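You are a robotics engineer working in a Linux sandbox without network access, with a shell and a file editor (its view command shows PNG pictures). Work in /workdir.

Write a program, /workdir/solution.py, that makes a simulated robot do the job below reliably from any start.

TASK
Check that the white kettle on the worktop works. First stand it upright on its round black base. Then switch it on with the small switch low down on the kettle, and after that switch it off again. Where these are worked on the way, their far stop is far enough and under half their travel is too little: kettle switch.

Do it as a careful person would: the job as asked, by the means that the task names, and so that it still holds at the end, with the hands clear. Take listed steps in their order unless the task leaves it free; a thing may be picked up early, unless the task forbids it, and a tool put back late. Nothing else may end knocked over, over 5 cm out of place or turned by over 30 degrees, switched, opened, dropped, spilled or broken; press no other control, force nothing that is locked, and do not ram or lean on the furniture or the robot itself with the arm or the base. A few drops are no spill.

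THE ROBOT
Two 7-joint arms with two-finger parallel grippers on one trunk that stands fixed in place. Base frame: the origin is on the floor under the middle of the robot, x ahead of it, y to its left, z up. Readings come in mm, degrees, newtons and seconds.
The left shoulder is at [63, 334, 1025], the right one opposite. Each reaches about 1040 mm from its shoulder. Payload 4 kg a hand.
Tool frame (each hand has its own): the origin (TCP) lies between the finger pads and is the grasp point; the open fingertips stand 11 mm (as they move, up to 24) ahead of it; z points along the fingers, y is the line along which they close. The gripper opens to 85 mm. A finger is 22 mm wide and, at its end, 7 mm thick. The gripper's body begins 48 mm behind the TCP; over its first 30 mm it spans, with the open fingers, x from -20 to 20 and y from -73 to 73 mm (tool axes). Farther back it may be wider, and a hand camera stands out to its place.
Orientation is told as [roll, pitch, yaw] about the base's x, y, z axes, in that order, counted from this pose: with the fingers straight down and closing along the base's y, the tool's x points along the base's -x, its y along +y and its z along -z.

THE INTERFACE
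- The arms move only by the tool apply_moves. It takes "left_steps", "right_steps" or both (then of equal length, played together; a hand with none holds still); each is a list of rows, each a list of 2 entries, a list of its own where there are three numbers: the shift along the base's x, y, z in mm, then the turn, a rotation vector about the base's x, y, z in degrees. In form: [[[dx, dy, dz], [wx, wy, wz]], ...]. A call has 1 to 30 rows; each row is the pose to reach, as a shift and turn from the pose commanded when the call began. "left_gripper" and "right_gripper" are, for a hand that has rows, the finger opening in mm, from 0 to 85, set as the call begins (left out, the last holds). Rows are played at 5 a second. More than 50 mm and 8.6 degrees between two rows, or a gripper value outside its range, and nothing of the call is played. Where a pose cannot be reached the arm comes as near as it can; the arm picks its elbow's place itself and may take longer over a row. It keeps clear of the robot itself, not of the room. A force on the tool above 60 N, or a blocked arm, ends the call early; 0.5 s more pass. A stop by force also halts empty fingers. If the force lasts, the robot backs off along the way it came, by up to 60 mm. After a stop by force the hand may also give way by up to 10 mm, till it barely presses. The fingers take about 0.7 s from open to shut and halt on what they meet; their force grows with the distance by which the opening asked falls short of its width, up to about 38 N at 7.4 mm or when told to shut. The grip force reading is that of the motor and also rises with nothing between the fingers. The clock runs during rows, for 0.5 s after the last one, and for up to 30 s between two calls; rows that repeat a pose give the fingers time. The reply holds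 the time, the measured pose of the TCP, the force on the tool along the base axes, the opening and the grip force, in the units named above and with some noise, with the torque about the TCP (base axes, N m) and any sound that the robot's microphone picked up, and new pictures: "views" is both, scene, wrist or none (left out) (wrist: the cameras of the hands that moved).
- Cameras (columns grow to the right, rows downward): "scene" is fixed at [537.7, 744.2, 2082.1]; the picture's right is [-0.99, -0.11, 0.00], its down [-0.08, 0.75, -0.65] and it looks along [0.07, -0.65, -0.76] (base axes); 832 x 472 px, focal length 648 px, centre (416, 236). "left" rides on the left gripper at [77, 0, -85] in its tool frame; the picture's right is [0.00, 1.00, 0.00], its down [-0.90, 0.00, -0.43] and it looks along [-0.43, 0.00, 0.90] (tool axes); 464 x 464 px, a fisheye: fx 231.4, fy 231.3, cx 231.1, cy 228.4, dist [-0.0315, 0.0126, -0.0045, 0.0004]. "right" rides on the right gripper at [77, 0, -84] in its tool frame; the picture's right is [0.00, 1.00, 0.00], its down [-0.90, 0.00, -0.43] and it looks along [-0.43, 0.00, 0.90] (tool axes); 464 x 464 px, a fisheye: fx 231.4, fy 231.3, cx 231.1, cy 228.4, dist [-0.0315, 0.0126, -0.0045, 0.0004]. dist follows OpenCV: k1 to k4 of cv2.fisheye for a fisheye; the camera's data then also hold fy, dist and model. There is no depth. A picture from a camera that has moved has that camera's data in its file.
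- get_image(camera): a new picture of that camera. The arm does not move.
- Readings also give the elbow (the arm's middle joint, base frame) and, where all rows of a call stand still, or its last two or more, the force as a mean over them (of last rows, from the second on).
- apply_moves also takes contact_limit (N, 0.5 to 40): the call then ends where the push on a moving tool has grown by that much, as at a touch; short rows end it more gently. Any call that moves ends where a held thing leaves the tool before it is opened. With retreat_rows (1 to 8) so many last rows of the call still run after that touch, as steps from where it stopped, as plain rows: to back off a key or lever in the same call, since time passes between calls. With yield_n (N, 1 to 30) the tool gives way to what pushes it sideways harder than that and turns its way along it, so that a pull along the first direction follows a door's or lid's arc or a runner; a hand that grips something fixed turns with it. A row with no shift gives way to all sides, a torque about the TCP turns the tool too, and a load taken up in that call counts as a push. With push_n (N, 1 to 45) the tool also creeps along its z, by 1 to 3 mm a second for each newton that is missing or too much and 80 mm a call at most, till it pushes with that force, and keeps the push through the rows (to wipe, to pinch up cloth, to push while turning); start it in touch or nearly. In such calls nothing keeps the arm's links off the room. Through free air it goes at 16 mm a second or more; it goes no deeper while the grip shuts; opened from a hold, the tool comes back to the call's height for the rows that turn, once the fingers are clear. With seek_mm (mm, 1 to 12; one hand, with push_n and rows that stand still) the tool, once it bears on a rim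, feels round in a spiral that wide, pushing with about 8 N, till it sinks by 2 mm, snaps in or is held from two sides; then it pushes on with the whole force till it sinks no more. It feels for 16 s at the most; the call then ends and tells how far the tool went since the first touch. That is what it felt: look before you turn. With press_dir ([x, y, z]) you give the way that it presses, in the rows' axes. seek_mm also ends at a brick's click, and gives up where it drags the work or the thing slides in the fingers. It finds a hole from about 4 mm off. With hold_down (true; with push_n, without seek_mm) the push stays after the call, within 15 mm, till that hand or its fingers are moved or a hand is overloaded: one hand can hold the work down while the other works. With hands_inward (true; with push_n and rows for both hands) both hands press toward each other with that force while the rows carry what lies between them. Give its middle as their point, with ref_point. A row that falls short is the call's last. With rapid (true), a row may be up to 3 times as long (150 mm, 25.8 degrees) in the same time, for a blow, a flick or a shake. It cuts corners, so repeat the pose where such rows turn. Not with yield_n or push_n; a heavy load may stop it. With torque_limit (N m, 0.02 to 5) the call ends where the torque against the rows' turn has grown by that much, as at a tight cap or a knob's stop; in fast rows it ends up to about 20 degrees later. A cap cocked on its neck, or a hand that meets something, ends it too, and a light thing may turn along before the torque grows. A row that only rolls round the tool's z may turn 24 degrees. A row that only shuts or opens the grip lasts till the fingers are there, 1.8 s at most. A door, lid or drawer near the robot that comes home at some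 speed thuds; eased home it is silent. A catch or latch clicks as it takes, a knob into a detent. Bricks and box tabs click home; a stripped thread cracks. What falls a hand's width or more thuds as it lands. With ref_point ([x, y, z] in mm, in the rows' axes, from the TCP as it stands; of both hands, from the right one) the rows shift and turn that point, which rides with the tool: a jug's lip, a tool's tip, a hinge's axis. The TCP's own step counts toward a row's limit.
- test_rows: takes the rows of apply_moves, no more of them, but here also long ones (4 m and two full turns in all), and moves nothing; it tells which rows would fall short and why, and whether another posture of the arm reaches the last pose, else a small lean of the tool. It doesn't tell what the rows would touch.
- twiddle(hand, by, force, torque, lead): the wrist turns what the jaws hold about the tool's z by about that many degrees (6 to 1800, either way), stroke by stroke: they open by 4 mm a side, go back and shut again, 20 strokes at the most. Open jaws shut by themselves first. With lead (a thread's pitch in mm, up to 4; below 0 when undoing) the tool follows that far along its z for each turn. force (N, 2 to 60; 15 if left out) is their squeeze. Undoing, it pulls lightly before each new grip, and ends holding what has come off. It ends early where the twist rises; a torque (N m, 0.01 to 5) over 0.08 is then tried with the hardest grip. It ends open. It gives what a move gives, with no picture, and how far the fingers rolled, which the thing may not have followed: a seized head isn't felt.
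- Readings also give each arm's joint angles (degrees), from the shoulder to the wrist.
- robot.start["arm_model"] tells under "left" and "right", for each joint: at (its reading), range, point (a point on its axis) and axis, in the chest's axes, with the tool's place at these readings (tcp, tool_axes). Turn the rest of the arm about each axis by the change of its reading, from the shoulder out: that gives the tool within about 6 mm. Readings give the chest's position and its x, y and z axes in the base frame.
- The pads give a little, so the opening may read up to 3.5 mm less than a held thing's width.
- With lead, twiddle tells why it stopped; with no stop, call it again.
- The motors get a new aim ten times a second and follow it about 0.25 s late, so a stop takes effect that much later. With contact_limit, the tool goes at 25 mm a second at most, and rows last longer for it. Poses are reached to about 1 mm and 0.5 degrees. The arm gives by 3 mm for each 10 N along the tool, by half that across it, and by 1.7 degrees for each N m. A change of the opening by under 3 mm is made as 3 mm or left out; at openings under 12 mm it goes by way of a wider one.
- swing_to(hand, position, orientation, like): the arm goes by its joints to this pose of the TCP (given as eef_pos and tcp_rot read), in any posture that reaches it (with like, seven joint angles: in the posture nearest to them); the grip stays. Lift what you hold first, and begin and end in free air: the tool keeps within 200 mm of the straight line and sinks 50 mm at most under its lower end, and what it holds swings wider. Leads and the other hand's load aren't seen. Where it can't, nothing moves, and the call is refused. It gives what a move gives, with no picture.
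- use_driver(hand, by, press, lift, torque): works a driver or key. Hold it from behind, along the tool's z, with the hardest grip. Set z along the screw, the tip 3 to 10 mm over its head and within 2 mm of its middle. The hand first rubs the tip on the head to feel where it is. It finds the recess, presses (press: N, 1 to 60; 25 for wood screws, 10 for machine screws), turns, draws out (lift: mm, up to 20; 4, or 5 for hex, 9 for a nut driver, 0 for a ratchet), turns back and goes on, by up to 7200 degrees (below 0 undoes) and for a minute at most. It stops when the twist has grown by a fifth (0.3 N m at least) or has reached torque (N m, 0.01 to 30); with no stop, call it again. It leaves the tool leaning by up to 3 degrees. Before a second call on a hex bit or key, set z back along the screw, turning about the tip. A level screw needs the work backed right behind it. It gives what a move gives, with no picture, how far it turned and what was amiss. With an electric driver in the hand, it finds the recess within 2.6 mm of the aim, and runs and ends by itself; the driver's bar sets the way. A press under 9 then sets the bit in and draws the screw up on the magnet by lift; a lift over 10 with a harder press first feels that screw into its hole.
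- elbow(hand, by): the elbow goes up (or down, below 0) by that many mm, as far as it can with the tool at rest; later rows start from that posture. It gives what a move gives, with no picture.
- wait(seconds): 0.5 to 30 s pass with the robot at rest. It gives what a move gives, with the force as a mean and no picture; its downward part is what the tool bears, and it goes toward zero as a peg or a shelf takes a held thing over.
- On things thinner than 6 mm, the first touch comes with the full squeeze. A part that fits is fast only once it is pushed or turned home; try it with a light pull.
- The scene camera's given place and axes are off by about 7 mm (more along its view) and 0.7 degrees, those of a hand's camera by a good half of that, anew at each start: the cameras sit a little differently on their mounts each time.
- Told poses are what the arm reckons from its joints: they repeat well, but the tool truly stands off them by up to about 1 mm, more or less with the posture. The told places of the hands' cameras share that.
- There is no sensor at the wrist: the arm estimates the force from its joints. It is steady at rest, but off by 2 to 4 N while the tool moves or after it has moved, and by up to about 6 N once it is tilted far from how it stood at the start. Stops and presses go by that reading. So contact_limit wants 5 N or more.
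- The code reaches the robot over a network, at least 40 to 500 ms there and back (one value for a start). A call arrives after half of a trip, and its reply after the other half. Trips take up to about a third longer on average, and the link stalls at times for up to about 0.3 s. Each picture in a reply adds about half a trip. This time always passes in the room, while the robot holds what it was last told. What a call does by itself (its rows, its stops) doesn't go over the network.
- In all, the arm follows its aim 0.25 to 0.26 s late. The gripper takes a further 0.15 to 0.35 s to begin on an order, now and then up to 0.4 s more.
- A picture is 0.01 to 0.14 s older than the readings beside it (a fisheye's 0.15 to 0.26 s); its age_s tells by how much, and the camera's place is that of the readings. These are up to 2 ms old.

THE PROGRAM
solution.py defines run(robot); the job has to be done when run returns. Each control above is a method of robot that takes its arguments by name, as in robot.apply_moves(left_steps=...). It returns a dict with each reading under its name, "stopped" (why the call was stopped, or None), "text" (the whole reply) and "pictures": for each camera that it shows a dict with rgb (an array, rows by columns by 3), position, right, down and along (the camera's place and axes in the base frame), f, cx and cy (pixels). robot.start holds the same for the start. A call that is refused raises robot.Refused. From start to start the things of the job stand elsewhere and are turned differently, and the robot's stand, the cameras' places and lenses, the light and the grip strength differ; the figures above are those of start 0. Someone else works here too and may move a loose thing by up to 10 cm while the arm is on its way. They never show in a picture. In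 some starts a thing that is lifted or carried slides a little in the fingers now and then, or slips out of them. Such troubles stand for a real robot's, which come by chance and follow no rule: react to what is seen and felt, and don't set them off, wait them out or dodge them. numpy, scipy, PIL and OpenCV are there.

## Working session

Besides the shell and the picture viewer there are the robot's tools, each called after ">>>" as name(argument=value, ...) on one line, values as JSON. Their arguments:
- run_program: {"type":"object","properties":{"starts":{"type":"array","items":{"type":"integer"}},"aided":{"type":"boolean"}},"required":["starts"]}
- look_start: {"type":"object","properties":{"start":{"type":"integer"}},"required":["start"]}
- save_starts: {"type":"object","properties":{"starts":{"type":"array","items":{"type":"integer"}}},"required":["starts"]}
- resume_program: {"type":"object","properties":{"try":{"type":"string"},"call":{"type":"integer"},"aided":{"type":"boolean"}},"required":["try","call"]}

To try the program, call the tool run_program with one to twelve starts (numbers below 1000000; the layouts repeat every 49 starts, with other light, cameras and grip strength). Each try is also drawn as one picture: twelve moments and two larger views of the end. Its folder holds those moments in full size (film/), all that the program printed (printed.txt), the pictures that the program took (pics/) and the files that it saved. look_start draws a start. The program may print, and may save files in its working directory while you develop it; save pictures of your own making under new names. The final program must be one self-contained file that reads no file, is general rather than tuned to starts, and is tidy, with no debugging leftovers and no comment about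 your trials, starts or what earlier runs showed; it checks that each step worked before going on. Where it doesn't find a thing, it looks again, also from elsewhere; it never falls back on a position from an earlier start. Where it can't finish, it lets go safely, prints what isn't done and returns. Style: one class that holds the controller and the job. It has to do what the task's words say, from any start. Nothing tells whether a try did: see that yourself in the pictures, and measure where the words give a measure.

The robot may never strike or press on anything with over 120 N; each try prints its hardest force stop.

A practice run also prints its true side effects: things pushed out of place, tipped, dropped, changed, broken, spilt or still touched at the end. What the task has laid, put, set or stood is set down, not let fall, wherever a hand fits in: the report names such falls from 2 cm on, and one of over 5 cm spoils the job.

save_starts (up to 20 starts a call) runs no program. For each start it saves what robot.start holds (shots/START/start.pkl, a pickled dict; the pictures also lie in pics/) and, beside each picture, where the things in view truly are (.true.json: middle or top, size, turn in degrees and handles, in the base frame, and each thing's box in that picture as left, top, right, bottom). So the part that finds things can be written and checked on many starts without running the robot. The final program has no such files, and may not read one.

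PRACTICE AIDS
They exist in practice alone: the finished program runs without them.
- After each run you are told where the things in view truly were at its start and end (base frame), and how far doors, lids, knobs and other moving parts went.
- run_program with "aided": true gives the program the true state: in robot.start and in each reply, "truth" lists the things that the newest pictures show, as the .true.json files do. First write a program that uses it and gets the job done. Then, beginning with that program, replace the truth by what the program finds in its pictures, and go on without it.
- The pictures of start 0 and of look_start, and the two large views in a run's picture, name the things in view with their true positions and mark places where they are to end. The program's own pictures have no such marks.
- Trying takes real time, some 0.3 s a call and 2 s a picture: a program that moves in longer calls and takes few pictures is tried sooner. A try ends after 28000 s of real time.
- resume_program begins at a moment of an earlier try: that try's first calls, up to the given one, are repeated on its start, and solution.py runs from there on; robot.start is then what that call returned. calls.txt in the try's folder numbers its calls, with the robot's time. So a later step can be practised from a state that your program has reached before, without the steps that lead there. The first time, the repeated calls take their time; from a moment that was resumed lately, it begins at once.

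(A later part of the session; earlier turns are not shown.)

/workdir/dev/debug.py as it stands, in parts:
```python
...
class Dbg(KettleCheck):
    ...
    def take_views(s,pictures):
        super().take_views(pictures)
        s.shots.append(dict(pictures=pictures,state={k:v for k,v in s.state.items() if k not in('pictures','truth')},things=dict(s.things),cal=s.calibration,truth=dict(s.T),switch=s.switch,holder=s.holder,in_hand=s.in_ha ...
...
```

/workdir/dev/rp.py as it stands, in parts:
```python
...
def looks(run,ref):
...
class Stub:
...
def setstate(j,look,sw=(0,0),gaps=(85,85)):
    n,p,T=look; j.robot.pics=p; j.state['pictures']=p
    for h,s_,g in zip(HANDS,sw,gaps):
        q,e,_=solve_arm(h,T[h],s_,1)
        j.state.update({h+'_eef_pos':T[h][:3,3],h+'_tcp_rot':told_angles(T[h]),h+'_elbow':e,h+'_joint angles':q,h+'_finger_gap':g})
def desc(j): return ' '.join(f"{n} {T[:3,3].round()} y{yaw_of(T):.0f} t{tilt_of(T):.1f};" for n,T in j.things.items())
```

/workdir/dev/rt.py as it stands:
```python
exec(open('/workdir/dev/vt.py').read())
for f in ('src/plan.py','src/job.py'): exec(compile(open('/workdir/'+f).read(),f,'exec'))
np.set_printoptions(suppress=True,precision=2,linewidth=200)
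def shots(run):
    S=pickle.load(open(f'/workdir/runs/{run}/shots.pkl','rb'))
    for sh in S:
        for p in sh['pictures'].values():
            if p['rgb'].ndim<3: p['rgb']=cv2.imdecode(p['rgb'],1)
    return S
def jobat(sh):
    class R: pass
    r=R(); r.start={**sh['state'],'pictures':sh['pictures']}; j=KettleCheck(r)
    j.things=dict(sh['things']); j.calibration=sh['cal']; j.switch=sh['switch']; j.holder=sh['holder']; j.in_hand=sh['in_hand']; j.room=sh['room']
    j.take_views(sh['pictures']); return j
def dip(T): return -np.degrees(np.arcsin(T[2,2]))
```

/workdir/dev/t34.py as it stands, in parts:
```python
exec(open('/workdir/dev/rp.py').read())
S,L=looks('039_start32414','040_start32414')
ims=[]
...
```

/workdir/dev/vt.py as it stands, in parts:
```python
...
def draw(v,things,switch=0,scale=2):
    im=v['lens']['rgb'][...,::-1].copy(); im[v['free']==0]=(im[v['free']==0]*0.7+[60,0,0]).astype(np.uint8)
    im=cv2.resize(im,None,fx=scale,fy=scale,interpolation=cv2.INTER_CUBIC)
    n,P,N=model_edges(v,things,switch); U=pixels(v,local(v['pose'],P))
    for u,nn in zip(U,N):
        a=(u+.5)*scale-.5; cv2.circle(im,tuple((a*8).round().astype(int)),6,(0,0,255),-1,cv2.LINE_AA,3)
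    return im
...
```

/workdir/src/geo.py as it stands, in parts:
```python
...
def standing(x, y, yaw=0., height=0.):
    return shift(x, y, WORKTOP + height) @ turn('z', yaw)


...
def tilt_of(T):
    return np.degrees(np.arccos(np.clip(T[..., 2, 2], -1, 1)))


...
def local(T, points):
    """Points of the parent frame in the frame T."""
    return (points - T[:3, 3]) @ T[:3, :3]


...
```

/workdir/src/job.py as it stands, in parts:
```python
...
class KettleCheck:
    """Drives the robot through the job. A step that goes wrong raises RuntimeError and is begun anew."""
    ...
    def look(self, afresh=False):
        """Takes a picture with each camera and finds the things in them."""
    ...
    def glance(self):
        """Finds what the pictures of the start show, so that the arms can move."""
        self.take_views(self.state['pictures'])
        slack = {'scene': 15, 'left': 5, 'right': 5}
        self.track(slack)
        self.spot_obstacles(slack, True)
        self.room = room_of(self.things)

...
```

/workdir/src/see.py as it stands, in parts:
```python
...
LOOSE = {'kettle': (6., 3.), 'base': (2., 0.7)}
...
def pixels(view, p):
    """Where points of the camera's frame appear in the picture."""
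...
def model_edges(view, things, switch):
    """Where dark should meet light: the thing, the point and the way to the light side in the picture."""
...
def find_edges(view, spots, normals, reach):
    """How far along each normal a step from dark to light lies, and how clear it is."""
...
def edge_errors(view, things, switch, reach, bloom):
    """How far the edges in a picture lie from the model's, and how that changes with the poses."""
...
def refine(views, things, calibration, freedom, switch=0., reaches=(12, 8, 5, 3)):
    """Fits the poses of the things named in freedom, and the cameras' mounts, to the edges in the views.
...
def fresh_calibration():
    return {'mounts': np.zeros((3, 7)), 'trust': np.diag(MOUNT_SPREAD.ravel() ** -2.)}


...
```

>>> run_program(starts=[815651,991181,263150,682499,56372,946662,166470,120705,391853,493854,912631,260550])

```text
start 815651: the program ran to its end; ended at 260 s after 146 calls; force stops 0; side effects: none; picture: runs/044_start815651/film.png
truly, at the start (base frame, mm): kettle middle [592.0, -119.0, 1008.0], turned 5.0 degrees; kettle base top [864.0, 23.0, 927.0], turned -122.0 degrees; kettle switch middle [625.0, -213.0, 932.0], turned to -0.0 degrees (shut 0.0, open 14.0); kettle lid middle [564.0, -121.0, 1109.0], turned to -0.0 degrees (shut 0.0, open 82.0); mug middle [615.0, 101.0, 957.0], turned 162.0 degrees; toaster browning dial middle [722.0, -416.0, 948.0], turned to 100.0 degrees (shut 0.0, open 250.0)
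truly, at the end (base frame, mm): kettle middle [858.0, -10.0, 1024.0], turned -88.0 degrees; kettle switch middle [762.0, -37.0, 948.0], turned to 0.0 degrees (shut 0.0, open 14.0); kettle lid middle [857.0, 18.0, 1125.0], turned to -0.0 degrees (shut 0.0, open 82.0); mug middle [615.0, 101.0, 957.0], turned 162.0 degrees; toaster lever middle [831.0, -382.0, 1036.0], slid to -0.0 (shut 0.0, open 76.0); kettle base middle [862.0, 23.0, 921.0], turned -30.0 degrees
truly, parts that move: kettle switch turns from 0 (shut) to 14 (open) degrees: -0 at the start, -0 to 14 on the way, 0 at the end; kettle lid turns from 0 (shut) to 82 (open) degrees: -0 at the start, -0 to -0 on the way, -0 at the end; toaster browning dial turns from 0 (shut) to 250 (open) degrees: 100 at the start, 100 to 100 on the way, 100 at the end; toaster lever slides from 0 (shut) to 76 (open) mm: -0 at the start, -0 to -0 on the way, -0 at the end; top pantry unit drawer slides from 0 (shut) to 475 (open) mm: 0 at the start, 0 to 0 on the way, 0 at the end; toaster cancel button slides from 0 (shut) to 2 (open) mm: -0 at the start, -0 to -0 on the way, -0 at the end; second pantry unit drawer slides from 0 (shut) to 475 (open) mm: 0 at the start, 0 to 0 on the way, 0 at the end
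The kettle stands on its base and has been switched on and off.

start 991181: the program ran to its end; ended at 154 s after 100 calls; force stops 0; side effects: none; picture: runs/044_start991181/film.png
truly, at the start (base frame, mm): kettle middle [622.0, -32.0, 1008.0], turned 177.0 degrees; kettle base top [894.0, 185.0, 927.0], turned -78.0 degrees; kettle switch middle [604.0, 66.0, 932.0], turned to -0.0 degrees (shut 0.0, open 14.0); kettle lid middle [650.0, -34.0, 1109.0], turned to -0.0 degrees (shut 0.0, open 82.0); mug middle [642.0, 253.0, 957.0], turned 164.0 degrees
truly, at the end (base frame, mm): kettle middle [862.0, 181.0, 1024.0], turned -174.0 degrees; kettle switch middle [827.0, 274.0, 948.0], turned to 0.0 degrees (shut 0.0, open 14.0); kettle lid middle [890.0, 184.0, 1125.0], turned to -0.0 degrees (shut 0.0, open 82.0); mug middle [642.0, 253.0, 957.0], turned 164.0 degrees; kettle base middle [894.0, 185.0, 921.0], turned 12.0 degrees
truly, parts that move: kettle switch turns from 0 (shut) to 14 (open) degrees: -0 at the start, -0 to 14 on the way, 0 at the end; kettle lid turns from 0 (shut) to 82 (open) degrees: -0 at the start, -0 to -0 on the way, -0 at the end; toaster browning dial turns from 0 (shut) to 250 (open) degrees: 100 at the start, 100 to 100 on the way, 100 at the end; top pantry unit drawer slides from 0 (shut) to 475 (open) mm: 0 at the start, 0 to 0 on the way, 0 at the end; toaster lever slides from 0 (shut) to 76 (open) mm: -0 at the start, -0 to -0 on the way, -0 at the end; toaster cancel button slides from 0 (shut) to 2 (open) mm: -0 at the start, -0 to -0 on the way, -0 at the end; second pantry unit drawer slides from 0 (shut) to 475 (open) mm: 0 at the start, 0 to 0 on the way, 0 at the end
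The kettle stands on its base and has been switched on and off.

start 263150: the program ran to its end; ended at 222 s after 127 calls; force stops 0; side effects: none; picture: runs/044_start263150/film.png
truly, at the start (base frame, mm): kettle middle [583.0, -119.0, 1008.0], turned 14.0 degrees; kettle base top [876.0, 52.0, 927.0], turned -16.0 degrees; kettle switch middle [630.0, -207.0, 932.0], turned to -0.0 degrees (shut 0.0, open 14.0); kettle lid middle [555.0, -125.0, 1109.0], turned to -0.0 degrees (shut 0.0, open 82.0); mug middle [595.0, 223.0, 957.0], turned 164.0 degrees; toaster browning dial middle [725.0, -289.0, 948.0], turned to 100.0 degrees (shut 0.0, open 250.0)
truly, at the end (base frame, mm): kettle middle [845.0, 54.0, 1024.0], turned 173.0 degrees; kettle switch middle [833.0, 153.0, 948.0], turned to 0.0 degrees (shut 0.0, open 14.0); kettle lid middle [873.0, 50.0, 1125.0], turned to -0.0 degrees (shut 0.0, open 82.0); mug middle [595.0, 223.0, 957.0], turned 164.0 degrees; kettle base cord middle [959.0, 86.0, 955.0]; kettle base middle [876.0, 52.0, 921.0], turned 74.0 degrees; kettle base plug middle [1089.0, 9.0, 1080.0], turned -86.0 degrees; toaster browning dial middle [725.0, -289.0, 948.0], turned to 100.0 degrees (shut 0.0, open 250.0); toaster lever middle [832.0, -251.0, 1036.0], slid to -0.0 (shut 0.0, open 76.0)
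truly, parts that move: kettle switch turns from 0 (shut) to 14 (open) degrees: -0 at the start, -0 to 14 on the way, 0 at the end; kettle lid turns from 0 (shut) to 82 (open) degrees: -0 at the start, -0 to -0 on the way, -0 at the end; toaster browning dial turns from 0 (shut) to 250 (open) degrees: 100 at the start, 100 to 100 on the way, 100 at the end; toaster lever slides from 0 (shut) to 76 (open) mm: -0 at the start, -0 to -0 on the way, -0 at the end; top pantry unit drawer slides from 0 (shut) to 475 (open) mm: 0 at the start, 0 to 0 on the way, 0 at the end; toaster cancel button slides from 0 (shut) to 2 (open) mm: -0 at the start, -0 to -0 on the way, -0 at the end; second pantry unit drawer slides from 0 (shut) to 475 (open) mm: 0 at the start, 0 to 0 on the way, 0 at the end
The kettle stands on its base and has been switched on and off.

start 682499: the program ran to its end; ended at 259 s after 143 calls; force stops 0; side effects: none; picture: runs/044_start682499/film.png
truly, at the start (base frame, mm): kettle middle [567.0, -111.0, 1008.0], turned 82.0 degrees; kettle base top [898.0, 173.0, 927.0], turned 16.0 degrees; kettle switch middle [666.0, -100.0, 932.0], turned to -0.0 degrees (shut 0.0, open 14.0); kettle lid middle [563.0, -139.0, 1109.0], turned to -0.0 degrees (shut 0.0, open 82.0); toaster browning dial middle [664.0, -334.0, 948.0], turned to 100.0 degrees (shut 0.0, open 250.0); mug middle [618.0, 192.0, 957.0], turned 155.0 degrees; toaster lever middle [776.0, -314.0, 1036.0], slid to -0.0 (shut 0.0, open 76.0); toaster middle [807.0, -316.0, 1005.0], turned -95.0 degrees
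truly, at the end (base frame, mm): kettle middle [868.0, 167.0, 1024.0], turned -168.0 degrees; kettle switch middle [824.0, 256.0, 948.0], turned to 0.0 degrees (shut 0.0, open 14.0); kettle lid middle [896.0, 173.0, 1125.0], turned to -0.0 degrees (shut 0.0, open 82.0); mug middle [618.0, 192.0, 957.0], turned 155.0 degrees; toaster browning dial middle [664.0, -334.0, 948.0], turned to 100.0 degrees (shut 0.0, open 250.0); toaster lever middle [776.0, -314.0, 1036.0], slid to -0.0 (shut 0.0, open 76.0); kettle base middle [898.0, 173.0, 921.0], turned 106.0 degrees; kettle base cord middle [930.0, 33.0, 973.0]; toaster middle [807.0, -316.0, 1005.0], turned -95.0 degrees
truly, parts that move: kettle switch turns from 0 (shut) to 14 (open) degrees: -0 at the start, -0 to 14 on the way, 0 at the end; kettle lid turns from 0 (shut) to 82 (open) degrees: -0 at the start, -0 to -0 on the way, -0 at the end; toaster browning dial turns from 0 (shut) to 250 (open) degrees: 100 at the start, 100 to 100 on the way, 100 at the end; toaster lever slides from 0 (shut) to 76 (open) mm: -0 at the start, -0 to -0 on the way, -0 at the end; toaster cancel button slides from 0 (shut) to 2 (open) mm: -0 at the start, -0 to -0 on the way, -0 at the end; top pantry unit drawer slides from 0 (shut) to 475 (open) mm: 0 at the start, 0 to 0 on the way, 0 at the end; tap lever turns from 0 (shut) to 40 (open) degrees: -0 at the start, -0 to -0 on the way, -0 at the end
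The kettle stands on its base and has been switched on and off.

start 56372: the program ran to its end; ended at 244 s after 162 calls; force stops 0; side effects: none; picture: runs/044_start56372/film.png
truly, at the start (base frame, mm): kettle middle [675.0, -12.0, 1008.0], turned 172.0 degrees; kettle base top [928.0, 211.0, 927.0], turned -97.0 degrees; kettle switch middle [665.0, 87.0, 932.0], turned to -0.0 degrees (shut 0.0, open 14.0); kettle lid middle [703.0, -16.0, 1109.0], turned to -0.0 degrees (shut 0.0, open 82.0); mug middle [623.0, 252.0, 957.0], turned 166.0 degrees
truly, at the end (base frame, mm): kettle middle [900.0, 194.0, 1024.0], turned -158.0 degrees; kettle switch middle [842.0, 275.0, 948.0], turned to 0.0 degrees (shut 0.0, open 14.0); kettle lid middle [927.0, 204.0, 1125.0], turned to -0.0 degrees (shut 0.0, open 82.0); mug middle [623.0, 252.0, 957.0], turned 166.0 degrees; kettle base middle [928.0, 211.0, 921.0], turned -7.0 degrees
truly, parts that move: kettle switch turns from 0 (shut) to 14 (open) degrees: -0 at the start, -0 to 14 on the way, 0 at the end; kettle lid turns from 0 (shut) to 82 (open) degrees: -0 at the start, -0 to -0 on the way, -0 at the end; toaster lever slides from 0 (shut) to 76 (open) mm: -0 at the start, -0 to -0 on the way, -0 at the end; toaster browning dial turns from 0 (shut) to 250 (open) degrees: 100 at the start, 100 to 100 on the way, 100 at the end; top pantry unit drawer slides from 0 (shut) to 475 (open) mm: 0 at the start, 0 to 0 on the way, 0 at the end; toaster cancel button slides from 0 (shut) to 2 (open) mm: -0 at the start, -0 to -0 on the way, -0 at the end; second pantry unit drawer slides from 0 (shut) to 475 (open) mm: 0 at the start, 0 to 0 on the way, 0 at the end
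Setback: the kettle and its base were not both found
Setback: the kettle and its base were not both found
The kettle stands on its base and has been switched on and off.

start 946662: the program ran to its end; ended at 668 s after 375 calls; force stops 0; side effects: none; picture: runs/044_start946662/film.png
truly, at the start (base frame, mm): kettle middle [557.0, 47.0, 1008.0], turned 29.0 degrees; kettle base top [895.0, 372.0, 927.0], turned 107.0 degrees; kettle switch middle [625.0, -26.0, 932.0], turned to -0.0 degrees (shut 0.0, open 14.0); kettle lid middle [532.0, 34.0, 1109.0], turned to -0.0 degrees (shut 0.0, open 82.0); mug middle [571.0, 245.0, 957.0], turned 161.0 degrees; toaster browning dial middle [676.0, -273.0, 948.0], turned to 100.0 degrees (shut 0.0, open 250.0)
truly, at the end (base frame, mm): kettle middle [870.0, 353.0, 1024.0], turned -143.0 degrees; kettle switch middle [792.0, 415.0, 948.0], turned to 0.0 degrees (shut 0.0, open 14.0); kettle lid middle [892.0, 370.0, 1125.0], turned to -0.0 degrees (shut 0.0, open 82.0); tap spout middle [899.0, 741.0, 1182.0], turned to 0.0 degrees (shut 0.0, open 60.0); mug middle [571.0, 245.0, 957.0], turned 161.0 degrees; kettle base middle [895.0, 372.0, 921.0], turned -163.0 degrees; toaster browning dial middle [676.0, -273.0, 948.0], turned to 100.0 degrees (shut 0.0, open 250.0); toaster lever middle [784.0, -240.0, 1036.0], slid to -0.0 (shut 0.0, open 76.0)
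truly, parts that move: kettle switch turns from 0 (shut) to 14 (open) degrees: -0 at the start, -0 to 14 on the way, 0 at the end; kettle lid turns from 0 (shut) to 82 (open) degrees: -0 at the start, -0 to -0 on the way, -0 at the end; toaster browning dial turns from 0 (shut) to 250 (open) degrees: 100 at the start, 100 to 100 on the way, 100 at the end; toaster lever slides from 0 (shut) to 76 (open) mm: -0 at the start, -0 to -0 on the way, -0 at the end; top pantry unit drawer slides from 0 (shut) to 475 (open) mm: 0 at the start, 0 to 0 on the way, 0 at the end; toaster cancel button slides from 0 (shut) to 2 (open) mm: -0 at the start, -0 to -0 on the way, -0 at the end; tap spout turns from 0 (shut) to 60 (open) degrees: 0 at the start, 0 to 0 on the way, 0 at the end; tap lever turns from 0 (shut) to 40 (open) degrees: -0 at the start, -0 to -0 on the way, -0 at the end
Setback: the kettle has slid in the fingers
Setback: the kettle has slid in the fingers
Setback: the kettle has slid in the fingers
Setback: the kettle has slid in the fingers
Setback: the kettle has slid in the fingers
The kettle stands on its base and has been switched on and off.

start 166470: the program ran to its end; ended at 220 s after 130 calls; force stops 0; side effects: none; picture: runs/044_start166470/film.png
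truly, at the start (base frame, mm): kettle middle [723.0, -78.0, 1008.0], turned 88.0 degrees; kettle base top [978.0, -95.0, 927.0], turned -22.0 degrees; kettle switch middle [820.0, -56.0, 932.0], turned to -0.0 degrees (shut 0.0, open 14.0); kettle lid middle [722.0, -106.0, 1109.0], turned to -0.0 degrees (shut 0.0, open 82.0); mug middle [638.0, 112.0, 957.0], turned 156.0 degrees; toaster browning dial middle [689.0, -414.0, 948.0], turned to 100.0 degrees (shut 0.0, open 250.0)
truly, at the end (base frame, mm): kettle middle [947.0, -101.0, 1024.0], turned -167.0 degrees; kettle switch middle [902.0, -12.0, 948.0], turned to 0.0 degrees (shut 0.0, open 14.0); kettle lid middle [974.0, -96.0, 1125.0], turned to -0.0 degrees (shut 0.0, open 82.0); kettle base plug middle [1094.0, -174.0, 1080.0], turned -94.0 degrees; mug middle [638.0, 112.0, 957.0], turned 156.0 degrees; kettle base cord middle [1035.0, -70.0, 953.0]; kettle base middle [978.0, -95.0, 921.0], turned 68.0 degrees; toaster browning dial middle [689.0, -414.0, 948.0], turned to 100.0 degrees (shut 0.0, open 250.0); toaster lever middle [801.0, -392.0, 1036.0], slid to -0.0 (shut 0.0, open 76.0)
truly, parts that move: kettle switch turns from 0 (shut) to 14 (open) degrees: -0 at the start, -0 to 14 on the way, 0 at the end; kettle lid turns from 0 (shut) to 82 (open) degrees: -0 at the start, -0 to -0 on the way, -0 at the end; toaster browning dial turns from 0 (shut) to 250 (open) degrees: 100 at the start, 100 to 100 on the way, 100 at the end; toaster lever slides from 0 (shut) to 76 (open) mm: -0 at the start, -0 to -0 on the way, -0 at the end; toaster cancel button slides from 0 (shut) to 2 (open) mm: -0 at the start, -0 to -0 on the way, -0 at the end; top pantry unit drawer slides from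 0 (shut) to 475 (open) mm: 0 at the start, 0 to 0 on the way, 0 at the end; second pantry unit drawer slides from 0 (shut) to 475 (open) mm: 0 at the start, 0 to 0 on the way, 0 at the end
The kettle stands on its base and has been switched on and off.

start 120705: the program ran to its end; ended at 154 s after 102 calls; force stops 0; side effects: none; picture: runs/044_start120705/film.png
truly, at the start (base frame, mm): kettle middle [614.0, 40.0, 1008.0], turned -159.0 degrees; kettle base top [936.0, 244.0, 927.0], turned 21.0 degrees; kettle switch middle [557.0, 121.0, 932.0], turned to -0.0 degrees (shut 0.0, open 14.0); kettle lid middle [641.0, 49.0, 1109.0], turned to -0.0 degrees (shut 0.0, open 82.0); mug middle [614.0, 221.0, 957.0], turned 161.0 degrees
truly, at the end (base frame, mm): kettle middle [915.0, 238.0, 1030.0], turned -159.0 degrees; kettle switch middle [855.0, 315.0, 953.0], turned to 0.0 degrees (shut 0.0, open 14.0); kettle lid middle [946.0, 252.0, 1129.0], turned to -0.0 degrees (shut 0.0, open 82.0); mug middle [614.0, 221.0, 957.0], turned 161.0 degrees; kettle base middle [936.0, 244.0, 921.0], turned 111.0 degrees; toaster browning dial middle [719.0, -296.0, 948.0], turned to 100.0 degrees (shut 0.0, open 250.0); tap spout middle [942.0, 718.0, 1182.0], turned to 0.0 degrees (shut 0.0, open 60.0); toaster lever middle [827.0, -263.0, 1036.0], slid to -0.0 (shut 0.0, open 76.0); kettle base cord middle [979.0, 122.0, 962.0]
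truly, parts that move: kettle switch turns from 0 (shut) to 14 (open) degrees: -0 at the start, -0 to 14 on the way, 0 at the end; kettle lid turns from 0 (shut) to 82 (open) degrees: -0 at the start, -0 to -0 on the way, -0 at the end; toaster browning dial turns from 0 (shut) to 250 (open) degrees: 100 at the start, 100 to 100 on the way, 100 at the end; toaster lever slides from 0 (shut) to 76 (open) mm: -0 at the start, -0 to -0 on the way, -0 at the end; top pantry unit drawer slides from 0 (shut) to 475 (open) mm: 0 at the start, 0 to 0 on the way, 0 at the end; toaster cancel button slides from 0 (shut) to 2 (open) mm: -0 at the start, -0 to -0 on the way, -0 at the end; tap spout turns from 0 (shut) to 60 (open) degrees: 0 at the start, 0 to 0 on the way, 0 at the end; tap lever turns from 0 (shut) to 40 (open) degrees: -0 at the start, -0 to -0 on the way, -0 at the end
The kettle stands on its base and has been switched on and off.

start 391853: the program ran to its end; ended at 329 s after 181 calls; force stops 0; side effects: none; picture: runs/044_start391853/film.png
truly, at the start (base frame, mm): kettle middle [560.0, -219.0, 1008.0], turned -79.0 degrees; kettle base top [965.0, 116.0, 927.0], turned 54.0 degrees; kettle switch middle [470.0, -261.0, 932.0], turned to -0.0 degrees (shut 0.0, open 14.0); kettle lid middle [555.0, -191.0, 1109.0], turned to -0.0 degrees (shut 0.0, open 82.0); mug middle [633.0, 105.0, 957.0], turned 155.0 degrees
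truly, at the end (base frame, mm): kettle middle [932.0, 113.0, 1027.0], turned -166.0 degrees; kettle switch middle [888.0, 198.0, 946.0], turned to 0.0 degrees (shut 0.0, open 14.0); kettle lid middle [957.0, 124.0, 1128.0], turned to -0.0 degrees (shut 0.0, open 82.0); tap spout middle [1015.0, 561.0, 1182.0], turned to 0.0 degrees (shut 0.0, open 60.0); mug middle [633.0, 105.0, 957.0], turned 155.0 degrees; kettle base middle [967.0, 116.0, 921.0], turned 144.0 degrees; toaster browning dial middle [678.0, -421.0, 948.0], turned to 100.0 degrees (shut 0.0, open 250.0); toaster lever middle [790.0, -401.0, 1036.0], slid to -0.0 (shut 0.0, open 76.0)
truly, parts that move: kettle switch turns from 0 (shut) to 14 (open) degrees: -0 at the start, -0 to 14 on the way, 0 at the end; kettle lid turns from 0 (shut) to 82 (open) degrees: -0 at the start, -0 to -0 on the way, -0 at the end; toaster lever slides from 0 (shut) to 76 (open) mm: -0 at the start, -0 to -0 on the way, -0 at the end; toaster browning dial turns from 0 (shut) to 250 (open) degrees: 100 at the start, 100 to 100 on the way, 100 at the end; top pantry unit drawer slides from 0 (shut) to 475 (open) mm: 0 at the start, 0 to 0 on the way, 0 at the end; toaster cancel button slides from 0 (shut) to 2 (open) mm: -0 at the start, -0 to -0 on the way, -0 at the end; tap spout turns from 0 (shut) to 60 (open) degrees: 0 at the start, 0 to 0 on the way, 0 at the end; tap lever turns from 0 (shut) to 40 (open) degrees: -0 at the start, -0 to -0 on the way, -0 at the end
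Setback: the kettle has slid in the fingers
The kettle stands on its base and has been switched on and off.

start 493854: the program ran to its end; ended at 209 s after 136 calls; force stops 0; side effects: none; picture: runs/044_start493854/film.png
truly, at the start (base frame, mm): kettle middle [625.0, -8.0, 1008.0], turned 148.0 degrees; kettle base top [960.0, -5.0, 927.0], turned -162.0 degrees; kettle switch middle [656.0, 87.0, 932.0], turned to -0.0 degrees (shut 0.0, open 14.0); kettle lid middle [648.0, -23.0, 1109.0], turned to -0.0 degrees (shut 0.0, open 82.0); mug middle [650.0, 199.0, 957.0], turned 160.0 degrees
truly, at the end (base frame, mm): kettle middle [930.0, -10.0, 1024.0], turned -173.0 degrees; kettle switch middle [893.0, 83.0, 948.0], turned to 0.0 degrees (shut 0.0, open 14.0); kettle lid middle [958.0, -7.0, 1125.0], turned to -0.0 degrees (shut 0.0, open 82.0); mug middle [650.0, 199.0, 957.0], turned 160.0 degrees; kettle base plug middle [1127.0, -50.0, 1080.0], turned -90.0 degrees; kettle base middle [960.0, -5.0, 921.0], turned -72.0 degrees; toaster browning dial middle [742.0, -321.0, 948.0], turned to 100.0 degrees (shut 0.0, open 250.0)
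truly, parts that move: kettle switch turns from 0 (shut) to 14 (open) degrees: -0 at the start, -0 to 14 on the way, 0 at the end; kettle lid turns from 0 (shut) to 82 (open) degrees: -0 at the start, -0 to -0 on the way, -0 at the end; toaster browning dial turns from 0 (shut) to 250 (open) degrees: 100 at the start, 100 to 100 on the way, 100 at the end; top pantry unit drawer slides from 0 (shut) to 475 (open) mm: 0 at the start, 0 to 0 on the way, 0 at the end; toaster lever slides from 0 (shut) to 76 (open) mm: -0 at the start, -0 to -0 on the way, -0 at the end; toaster cancel button slides from 0 (shut) to 2 (open) mm: -0 at the start, -0 to -0 on the way, -0 at the end; second pantry unit drawer slides from 0 (shut) to 475 (open) mm: 0 at the start, 0 to 0 on the way, 0 at the end
The kettle stands on its base and has been switched on and off.

start 912631: the program ran to its end; ended at 163 s after 104 calls; force stops 0; side effects: none; picture: runs/044_start912631/film.png
truly, at the start (base frame, mm): kettle middle [634.0, -116.0, 1008.0], turned -101.0 degrees; kettle base top [876.0, -105.0, 927.0], turned 18.0 degrees; kettle switch middle [535.0, -122.0, 932.0], turned to -0.0 degrees (shut 0.0, open 14.0); kettle lid middle [640.0, -89.0, 1109.0], turned to -0.0 degrees (shut 0.0, open 82.0); mug middle [681.0, 154.0, 957.0], turned 154.0 degrees; toaster browning dial middle [714.0, -373.0, 948.0], turned to 100.0 degrees (shut 0.0, open 250.0)
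truly, at the end (base frame, mm): kettle middle [849.0, -121.0, 1028.0], turned -162.0 degrees; kettle switch middle [796.0, -32.0, 958.0], turned to 0.0 degrees (shut 0.0, open 14.0); kettle lid middle [877.0, -119.0, 1129.0], turned to -0.0 degrees (shut 0.0, open 82.0); mug middle [681.0, 154.0, 957.0], turned 154.0 degrees; kettle base middle [876.0, -105.0, 921.0], turned 108.0 degrees; toaster browning dial middle [714.0, -373.0, 948.0], turned to 100.0 degrees (shut 0.0, open 250.0); kettle base cord middle [967.0, -101.0, 954.0]; toaster lever middle [826.0, -356.0, 1036.0], slid to -0.0 (shut 0.0, open 76.0)
truly, parts that move: kettle switch turns from 0 (shut) to 14 (open) degrees: -0 at the start, -0 to 14 on the way, 0 at the end; kettle lid turns from 0 (shut) to 82 (open) degrees: -0 at the start, -0 to -0 on the way, -0 at the end; toaster browning dial turns from 0 (shut) to 250 (open) degrees: 100 at the start, 100 to 100 on the way, 100 at the end; toaster lever slides from 0 (shut) to 76 (open) mm: -0 at the start, -0 to -0 on the way, -0 at the end; top pantry unit drawer slides from 0 (shut) to 475 (open) mm: 0 at the start, 0 to 0 on the way, 0 at the end; toaster cancel button slides from 0 (shut) to 2 (open) mm: -0 at the start, -0 to -0 on the way, -0 at the end; second pantry unit drawer slides from 0 (shut) to 475 (open) mm: 0 at the start, 0 to 0 on the way, 0 at the end
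The kettle stands on its base and has been switched on and off.

start 260550: the program ran to its end; ended at 219 s after 126 calls; force stops 0; side effects: none; picture: runs/044_start260550/film.png
truly, at the start (base frame, mm): kettle middle [723.0, -78.0, 1008.0], turned 88.0 degrees; kettle base top [978.0, -95.0, 927.0], turned -22.0 degrees; kettle switch middle [820.0, -56.0, 932.0], turned to -0.0 degrees (shut 0.0, open 14.0); mug middle [638.0, 112.0, 957.0], turned 156.0 degrees; kettle lid middle [722.0, -106.0, 1109.0], turned to -0.0 degrees (shut 0.0, open 82.0)
truly, at the end (base frame, mm): kettle middle [949.0, -99.0, 1024.0], turned -168.0 degrees; kettle switch middle [905.0, -10.0, 948.0], turned to 0.0 degrees (shut 0.0, open 14.0); kettle lid middle [976.0, -94.0, 1125.0], turned to -0.0 degrees (shut 0.0, open 82.0); kettle base plug middle [1094.0, -174.0, 1080.0], turned -94.0 degrees; mug middle [638.0, 112.0, 957.0], turned 156.0 degrees; kettle base cord middle [1035.0, -70.0, 953.0]; kettle base middle [978.0, -95.0, 921.0], turned 68.0 degrees; toaster browning dial middle [689.0, -414.0, 948.0], turned to 100.0 degrees (shut 0.0, open 250.0); toaster lever middle [801.0, -392.0, 1036.0], slid to -0.0 (shut 0.0, open 76.0)
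truly, parts that move: kettle switch turns from 0 (shut) to 14 (open) degrees: -0 at the start, -0 to 14 on the way, 0 at the end; kettle lid turns from 0 (shut) to 82 (open) degrees: -0 at the start, -0 to -0 on the way, -0 at the end; toaster browning dial turns from 0 (shut) to 250 (open) degrees: 100 at the start, 100 to 100 on the way, 100 at the end; toaster lever slides from 0 (shut) to 76 (open) mm: -0 at the start, -0 to -0 on the way, -0 at the end; top pantry unit drawer slides from 0 (shut) to 475 (open) mm: 0 at the start, 0 to 0 on the way, 0 at the end; toaster cancel button slides from 0 (shut) to 2 (open) mm: -0 at the start, -0 to -0 on the way, -0 at the end; second pantry unit drawer slides from 0 (shut) to 475 (open) mm: 0 at the start, 0 to 0 on the way, 0 at the end
The kettle stands on its base and has been switched on and off.
```

View /workdir/runs/044_start56372/film.png

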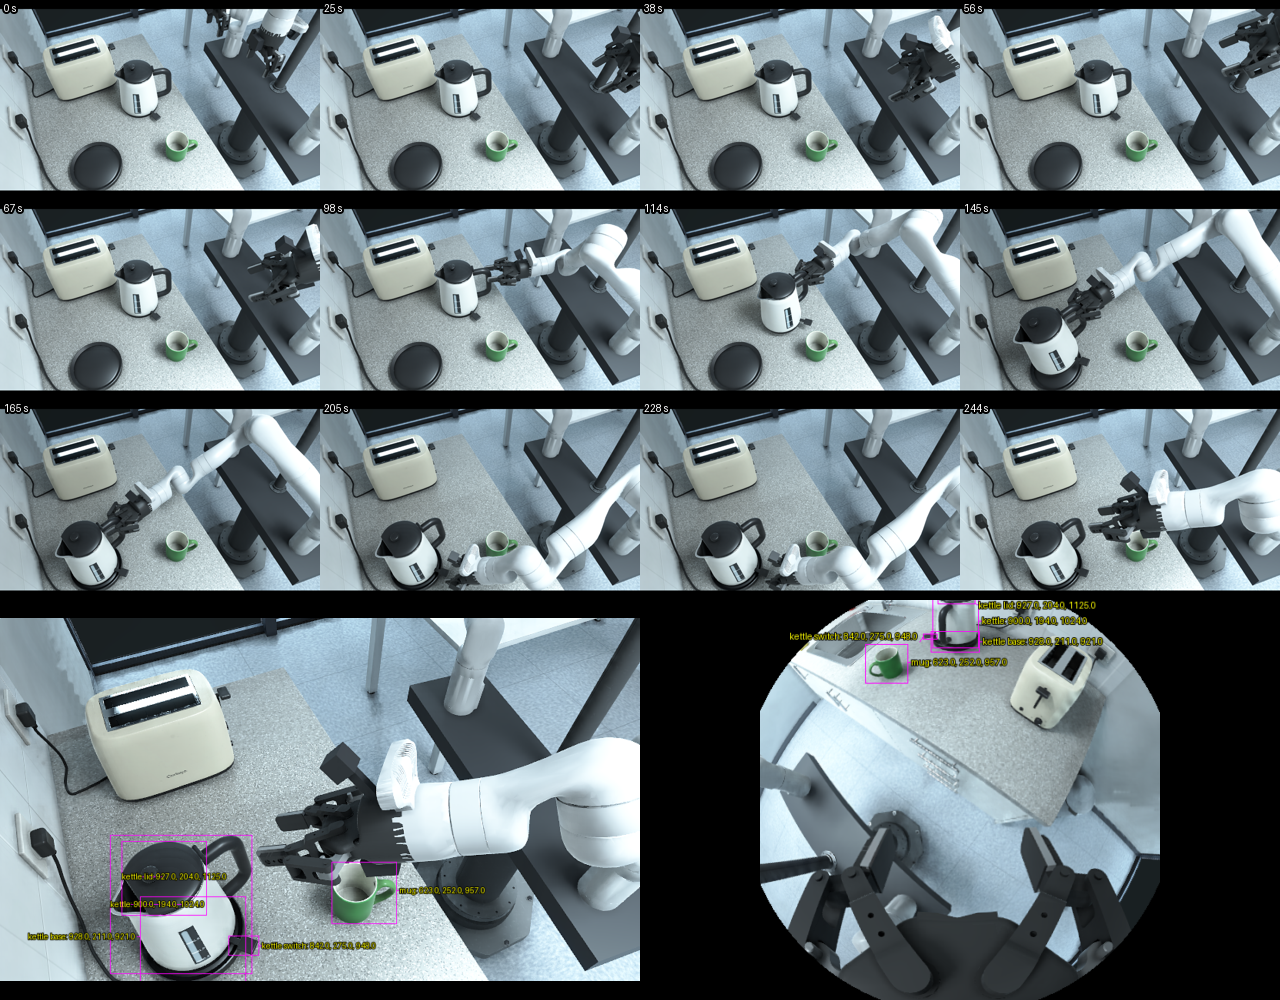

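```bash
cd /workdir && cat > dev/t41.py <<'E'
exec(open('/workdir/dev/rp.py').read())
S,L=looks('044_start56372','040_start32414')
j=KettleCheck(Stub(S[0]['state']))
setstate(j,L[0]); j.glance(); print(desc(j))
B=standing(928,211); ims=[]
for i in range(1,13):
    setstate(j,L[i])
    try: q=j.look(afresh=True)
    except RuntimeError as e: print(e)
    print(i,L[i][2]['left'][:3,3].round(),{k:round(float(v),2) for k,v in q.items()},desc(j).split('toaster')[0])
    if i in(1,2):
        T={**j.things,'base':B}
        for v in j.views:
            e=edge_errors(v,T,0,3,0); m=e['names']=='base'; print('   ',v['camera'],m.sum(),e['clear'][m].mean().round(2),(abs(e['error'][m])<1.5*e['spread'][m]).mean().round(2))
            u=(pixels(v,local(v['pose'],B[None,:3,3]))[0]+.5)*3
            ims.append(cv2.getRectSubPix(draw(v,T,0,3),(420,300),tuple(map(float,u))))
cv2.imwrite('out/base41.png',np.vstack([np.hstack(ims[:3]),np.hstack(ims[3:])]))
E
python3 dev/t41.py
```

```text
kettle [700. -19. 909.] y172 t0.2; toaster [ 895. -205.  910.] y5 t0.0; mug [635. 245. 910.] y170 t0.0;
1 [ 470.  290. 1290.] {'kettle': 0.89, 'base': 0.46} kettle [705. -16. 909.] y172 t0.3; 
    scene 116 0.83 0.51
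    left 59 0.91 0.56
    right 27 0.82 0.3
2 [ 471.  290. 1290.] {'kettle': 0.88, 'base': 0.47} kettle [704. -16. 910.] y172 t0.3; 
    scene 115 0.79 0.87
    left 59 0.92 0.63
    right 22 0.79 0.36
3 [ 390.  290. 1290.] {'kettle': 0.86, 'base': 0.48} kettle [705. -17. 910.] y172 t0.1; 
4 [ 470.  290. 1380.] {'kettle': 0.86, 'base': 0.48} kettle [704. -16. 910.] y172 t0.1; 
5 [ 470.  290. 1290.] {'kettle': 0.9, 'base': 0.56} kettle [705. -16. 909.] y172 t0.3; 
6 [ 470.  290. 1290.] {'kettle': 0.89, 'base': 0.79} kettle [706. -16. 910.] y172 t0.2; 
7 [ 390.  289. 1290.] {'kettle': 0.88, 'base': 0.77} kettle [706. -17. 909.] y172 t0.2; 
8 [ 470.  290. 1380.] {'kettle': 0.88, 'base': 0.79} kettle [706. -16. 909.] y172 t0.2; 
9 [ 470.  290. 1290.] {'kettle': 0.89, 'base': 0.79} kettle [706. -16. 909.] y172 t0.3; 
10 [ 470.  290. 1290.] {'kettle': 0.89, 'base': 0.78} kettle [706. -16. 909.] y172 t0.2; 
11 [ 390.  289. 1290.] {'kettle': 0.88, 'base': 0.78} kettle [706. -17. 909.] y172 t0.2; 
12 [ 574.    1. 1290.] {'kettle': 0.9, 'base': 0.76} kettle [707. -16. 910.] y172 t0.2; 
```

View /workdir/out/base41.png

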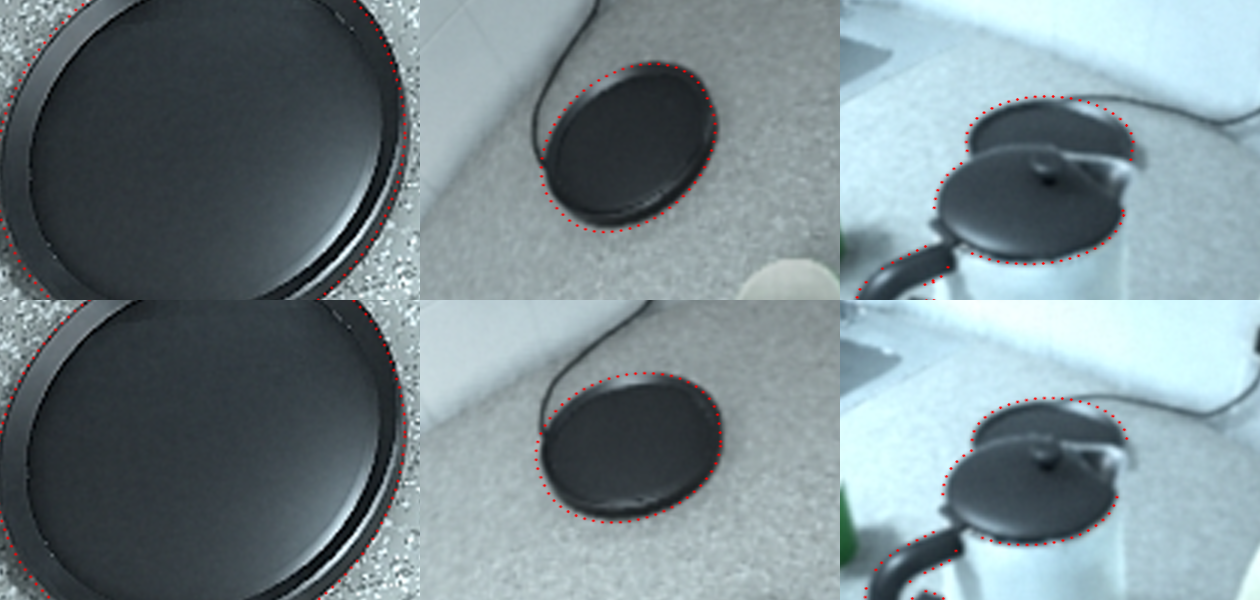

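```bash
cd /workdir && cat > dev/t42.py <<'E'
exec(open('/workdir/dev/rp.py').read())
S,L=looks('044_start56372','040_start32414')
j=KettleCheck(Stub(S[0]['state']))
f0,s0=fit,search
def fit(views,things,cal,freedom,sw):
    r=f0(views,things,cal,freedom,sw)
    if 'base' in freedom: print('    fit',list(freedom),things['base'][:3,3].round(),'>',r[0]['base'][:3,3].round(),tilt_of(r[0]['base']).round(1),{k:round(float(v),2) for k,v in r[2].items()},r[1]['mounts'][0])
    return r
def search(views,name,*a,**k):
    r=s0(views,name,*a,**k)
    if name=='base': print('  search',[(p[:2,3].tolist(),round(s,2)) for p,s in r])
    return r
setstate(j,L[0]); j.glance(); print(desc(j))
for i in range(1,3):
    setstate(j,L[i])
    try: q=j.look(afresh=True)
    except RuntimeError as e: print(e)
    print(i,desc(j))
E
python3 dev/t42.py
```

```text
  search [([925.0, 200.0], 0.35), ([535.0, -670.0], 0.22), ([480.0, -705.0], 0.16), ([955.0, -430.0], 0.16), ([590.0, -695.0], 0.15)]
    fit ['base'] [925. 200. 910.] > [933. 210. 912.] 0.6 {'base': 0.38} [ -0.74   2.14 -11.28  -0.14  -0.05   0.01   0.  ]
    fit ['base'] [ 535. -670.  910.] > [ 539. -686.  909.] 0.1 {'base': 0.28} [ -1.61   0.36 -10.8   -0.25  -0.     0.06  -0.03]
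    fit ['base'] [ 480. -705.  910.] > [ 480. -693.  909.] 0.2 {'base': 0.16} [ -1.2   -1.27 -10.17  -0.35  -0.02   0.06  -0.03]
    fit ['base'] [ 955. -430.  910.] > [ 953. -457.  910.] 0.2 {'base': 0.18} [ -0.32   2.33 -11.78  -0.13  -0.07   0.01  -0.  ]
    fit ['base'] [ 590. -695.  910.] > [ 538. -686.  909.] 0.2 {'base': 0.27} [ -1.18  -0.06 -10.63  -0.28  -0.02   0.04  -0.03]
kettle [700. -19. 909.] y172 t0.2; toaster [ 895. -205.  910.] y5 t0.0; mug [635. 245. 910.] y170 t0.0;
  search [([920.0, 215.0], 0.57), ([200.0, -15.0], 0.18), ([975.0, 200.0], 0.18), ([920.0, 160.0], 0.16), ([295.0, -190.0], 0.16)]
    fit ['base'] [920. 215. 910.] > [928. 201. 906.] 0.5 {'base': 0.46} [  1.68   2.14 -15.05   0.01  -0.09  -0.22  -0.01]
    fit ['base'] [200. -15. 910.] > [210. -14. 910.] 0.1 {'base': 0.06} [  0.27   1.78 -14.76  -0.02  -0.01  -0.11   0.  ]
    fit ['base'] [975. 200. 910.] > [928. 200. 906.] 0.6 {'base': 0.46} [  1.68   2.2  -15.2    0.02  -0.09  -0.21  -0.01]
    fit ['base'] [920. 160. 910.] > [928. 201. 907.] 0.7 {'base': 0.48} [  1.77   2.14 -14.95   0.02  -0.09  -0.23  -0.01]
    fit ['base'] [ 295. -190.  910.] > [ 298. -188.  910.] 0.0 {'base': 0.11} [  0.1    2.19 -14.9    0.01  -0.01  -0.13   0.  ]
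    fit ['kettle', 'base'] [928. 201. 907.] > [930. 206. 907.] 1.0 {'kettle': 0.89, 'base': 0.46} [  1.57   3.04 -15.46  -0.05  -0.22  -0.43  -0.01]
1 kettle [705. -16. 909.] y172 t0.3; toaster [ 900. -210.  910.] y5 t0.0; mug [635. 245. 910.] y160 t0.0; base [928. 201. 907.] y0 t0.7;
    fit ['kettle', 'base'] [928. 201. 907.] > [930. 206. 907.] 1.1 {'kettle': 0.88, 'base': 0.47} [  2.8    3.26 -16.41  -0.04  -0.24  -0.44  -0.01]
  search [([920.0, 210.0], 0.57), ([215.0, 45.0], 0.18), ([750.0, -670.0], 0.16), ([975.0, 205.0], 0.16), ([715.0, -540.0], 0.16)]
    fit ['base'] [920. 210. 910.] > [931. 206. 907.] 0.4 {'base': 0.45} [  1.95   3.18 -15.72  -0.05  -0.24  -0.45  -0.01]
    fit ['base'] [215.  45. 910.] > [215.  64. 910.] 0.0 {'base': 0.08} [  0.58   3.36 -15.42  -0.05  -0.17  -0.3   -0.  ]
    fit ['base'] [ 750. -670.  910.] > [ 770. -697.  910.] 0.1 {'base': 0.1} [  0.23   3.23 -15.53  -0.06  -0.15  -0.29   0.  ]
    fit ['base'] [975. 205. 910.] > [931. 206. 907.] 0.4 {'base': 0.45} [  1.94   3.26 -15.82  -0.04  -0.24  -0.45  -0.01]
    fit ['base'] [ 715. -540.  910.] > [ 699. -537.  910.] 0.2 {'base': 0.12} [  0.71   3.7  -15.67  -0.02  -0.18  -0.3    0.  ]
2 kettle [704. -16. 910.] y172 t0.3; toaster [ 900. -210.  910.] y5 t0.0; mug [640. 245. 910.] y160 t0.0; base [928. 201. 907.] y0 t0.7;
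```

```bash
cd /workdir && cat > dev/t43.py <<'E'
exec(open('/workdir/dev/rp.py').read())
S,L=looks('044_start56372','040_start32414')
for var in ('now','fresh','trust','fresh2'):
    j=KettleCheck(Stub(S[0]['state']))
    setstate(j,L[0]); j.glance(); print(var,j.calibration['mounts'][0])
    if var=='fresh': j.calibration=fresh_calibration()
    if var=='trust': j.calibration={**fresh_calibration(),'mounts':j.calibration['mounts']}
    for i in range(1,13 if var=='now' else 4):
        if var=='fresh2' and i==2: j.calibration=fresh_calibration()
        setstate(j,L[i]); q=j.look(afresh=True)
        if i in(1,2,3,12): print('  ',i,{k:round(float(v),2) for k,v in q.items()},j.things['kettle'][:3,3],j.things['base'][:3,3],j.calibration['mounts'][0],j.calibration['mounts'][1])
E
python3 dev/t43.py
```

```text
now [  0.41   1.24 -13.73  -0.02   0.02  -0.09  -0.01]
   1 {'kettle': 0.89, 'base': 0.46} [705.02 -16.33 909.4 ] [927.74 200.57 906.76] [  0.41   1.24 -13.73  -0.02   0.02  -0.09  -0.01] [ 0.43  0.49 -6.82 -0.19  0.02 -0.17 -0.03]
   2 {'kettle': 0.88, 'base': 0.47} [704.02 -15.51 909.93] [927.74 200.57 906.76] [  0.41   1.24 -13.73  -0.02   0.02  -0.09  -0.01] [ 0.43  0.49 -6.82 -0.19  0.02 -0.17 -0.03]
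   3 {'kettle': 0.86, 'base': 0.48} [704.61 -16.85 909.81] [927.08 208.23 908.63] [  0.41   1.24 -13.73  -0.02   0.02  -0.09  -0.01] [ 0.43  0.49 -6.82 -0.19  0.02 -0.17 -0.03]
   12 {'kettle': 0.9, 'base': 0.76} [706.55 -16.27 909.86] [928.84 210.28 910.42] [ -2.28  10.71 -16.11   0.31  -0.09  -0.22   0.02] [ 0.49  0.02 -7.02 -0.35 -0.08 -0.6  -0.2 ]
fresh [  0.41   1.24 -13.73  -0.02   0.02  -0.09  -0.01]
   1 {'kettle': 0.9, 'base': 0.51} [706.88 -17.26 908.44] [934.85 207.74 905.75] [ -0.55   3.4  -11.23  -0.1   -0.23  -0.41  -0.03] [ 1.03  0.1  -6.49 -0.37 -0.2  -0.26 -0.01]
   2 {'kettle': 0.89, 'base': 0.54} [707.43 -16.27 908.6 ] [935.54 209.55 905.59] [ -0.6    4.64 -12.3   -0.05  -0.26  -0.48  -0.02] [ 1.12  0.18 -6.79 -0.29 -0.25 -0.36 -0.02]
   3 {'kettle': 0.87, 'base': 0.53} [708.   -17.54 908.64] [937.03 208.84 904.76] [ -1.28   5.41 -12.7    0.02  -0.27  -0.5   -0.02] [ 0.99  0.47 -6.85 -0.15 -0.23 -0.46  0.  ]
trust [  0.41   1.24 -13.73  -0.02   0.02  -0.09  -0.01]
   1 {'kettle': 0.89, 'base': 0.48} [706.17 -14.73 909.18] [927.75 199.86 906.51] [  0.41   1.24 -13.73  -0.02   0.02  -0.09  -0.01] [ 0.43  0.49 -6.82 -0.19  0.02 -0.17 -0.03]
   2 {'kettle': 0.89, 'base': 0.48} [705.99 -14.74 909.32] [927.75 199.86 906.51] [  0.41   1.24 -13.73  -0.02   0.02  -0.09  -0.01] [ 0.43  0.49 -6.82 -0.19  0.02 -0.17 -0.03]
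   3 {'kettle': 0.87, 'base': 0.48} [706.29 -16.44 909.03] [927.75 199.86 906.51] [  0.41   1.24 -13.73  -0.02   0.02  -0.09  -0.01] [ 0.43  0.49 -6.82 -0.19  0.02 -0.17 -0.03]
fresh2 [  0.41   1.24 -13.73  -0.02   0.02  -0.09  -0.01]
   1 {'kettle': 0.89, 'base': 0.46} [705.02 -16.33 909.4 ] [927.74 200.57 906.76] [  0.41   1.24 -13.73  -0.02   0.02  -0.09  -0.01] [ 0.43  0.49 -6.82 -0.19  0.02 -0.17 -0.03]
   2 {'kettle': 0.89, 'base': 0.49} [705.87 -16.19 909.45] [927.74 200.57 906.76] [0. 0. 0. 0. 0. 0. 0.] [0. 0. 0. 0. 0. 0. 0.]
   3 {'kettle': 0.87, 'base': 0.54} [706.66 -17.36 908.98] [935.51 208.43 906.22] [ -1.93   4.25 -10.58  -0.04  -0.15  -0.27  -0.02] [ 0.92  0.94 -6.36 -0.04 -0.23 -0.35 -0.01]
```

```bash
cd /workdir && cat > dev/t44.py <<'E'
exec(open('/workdir/dev/rp.py').read())
S,L=looks('044_start56372','040_start32414')
j=KettleCheck(Stub(S[0]['state']))
setstate(j,L[0]); j.glance(); setstate(j,L[1]); j.look(True)
for dx,dy in ((0,0),(8,0),(-8,0),(0,8),(0,-8),(-8,4),(4,4),(-4,-4)):
    T={**j.things,'base':standing(928+dx,211+dy)}
    a=fit(j.views,T,j.calibration,{'base':LOOSE['base']},0); b=fit(j.views,T,j.calibration,{'base':LOOSE['base'],'kettle':(1.5,.7)},0)
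    print(dx,dy,*[(r[0]['base'][:3,3].round(),round(float(r[2]['base']),2),r[1]['mounts'][0,:4]) for r in (a,b)])
T={**j.things,'base':standing(920,215)}; ims=[]
for n in range(0,5):
    if n: t,c,q=refine(j.views,T,j.calibration,{'base':LOOSE['base'],'kettle':(1.5,.7)},0,(12,8,5,3)[:n])
    else:
        t=T; j.take_views(L[1][1])
    if n in (0,1,4):
      for v in j.views[:2]:
        k=3 if v['camera']=='scene' else 6
        im=draw(v,t,0,k); nm,P,N=model_edges(v,t,0); U=pixels(v,local(v['pose'],P)); e,cl=find_edges(v,U,N,(12,8,5,3,3)[n])
        for u,c_ in zip(U+e[:,None]*N,cl):
            if c_>.2: cv2.circle(im,tuple(((u+.5)*k).astype(int)),2,(0,int(255*c_),0),-1)
        u=(pixels(v,local(v['pose'],T['base'][None,:3,3]))[0]+.5)*k
        ims.append(cv2.getRectSubPix(im,(460,440),tuple(map(float,u))))
cv2.imwrite('out/base44.png',np.vstack([np.hstack(ims[::2]),np.hstack(ims[1::2])]))
E
python3 dev/t44.py
```

```text
0 0 (array([930., 206., 907.]), 0.45, array([  1.25,   2.91, -15.42,  -0.06])) (array([931., 206., 907.]), 0.43, array([  1.02,   3.15, -14.58,  -0.03]))
8 0 (array([930., 206., 908.]), 0.44, array([  1.54,   2.95, -15.43,  -0.05])) (array([932., 206., 907.]), 0.42, array([  0.6 ,   3.45, -14.2 ,  -0.01]))
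-8 0 (array([928., 208., 908.]), 0.57, array([ -0.35,   2.81, -14.64,  -0.07])) (array([933., 206., 907.]), 0.44, array([  0.29,   3.6 , -13.74,   0.  ]))
0 8 (array([928., 208., 908.]), 0.58, array([ -0.44,   2.78, -14.56,  -0.08])) (array([933., 206., 907.]), 0.46, array([  0.14,   3.65, -13.6 ,   0.  ]))
0 -8 (array([930., 206., 908.]), 0.45, array([  1.27,   2.89, -15.35,  -0.06])) (array([929., 207., 909.]), 0.57, array([  0.19,   3.64, -14.68,  -0.03]))
-8 4 (array([928., 208., 908.]), 0.57, array([ -0.23,   2.81, -14.7 ,  -0.07])) (array([933., 207., 907.]), 0.46, array([ -0.16,   3.81, -13.3 ,   0.01]))
4 4 (array([930., 206., 907.]), 0.44, array([  1.29,   2.93, -15.43,  -0.06])) (array([930., 206., 908.]), 0.45, array([  1.29,   3.13, -14.91,  -0.04]))
-4 -4 (array([927., 208., 909.]), 0.78, array([ -1.97,   2.99, -13.9 ,  -0.06])) (array([934., 207., 907.]), 0.47, array([ -0.6 ,   3.92, -12.91,   0.02]))
```

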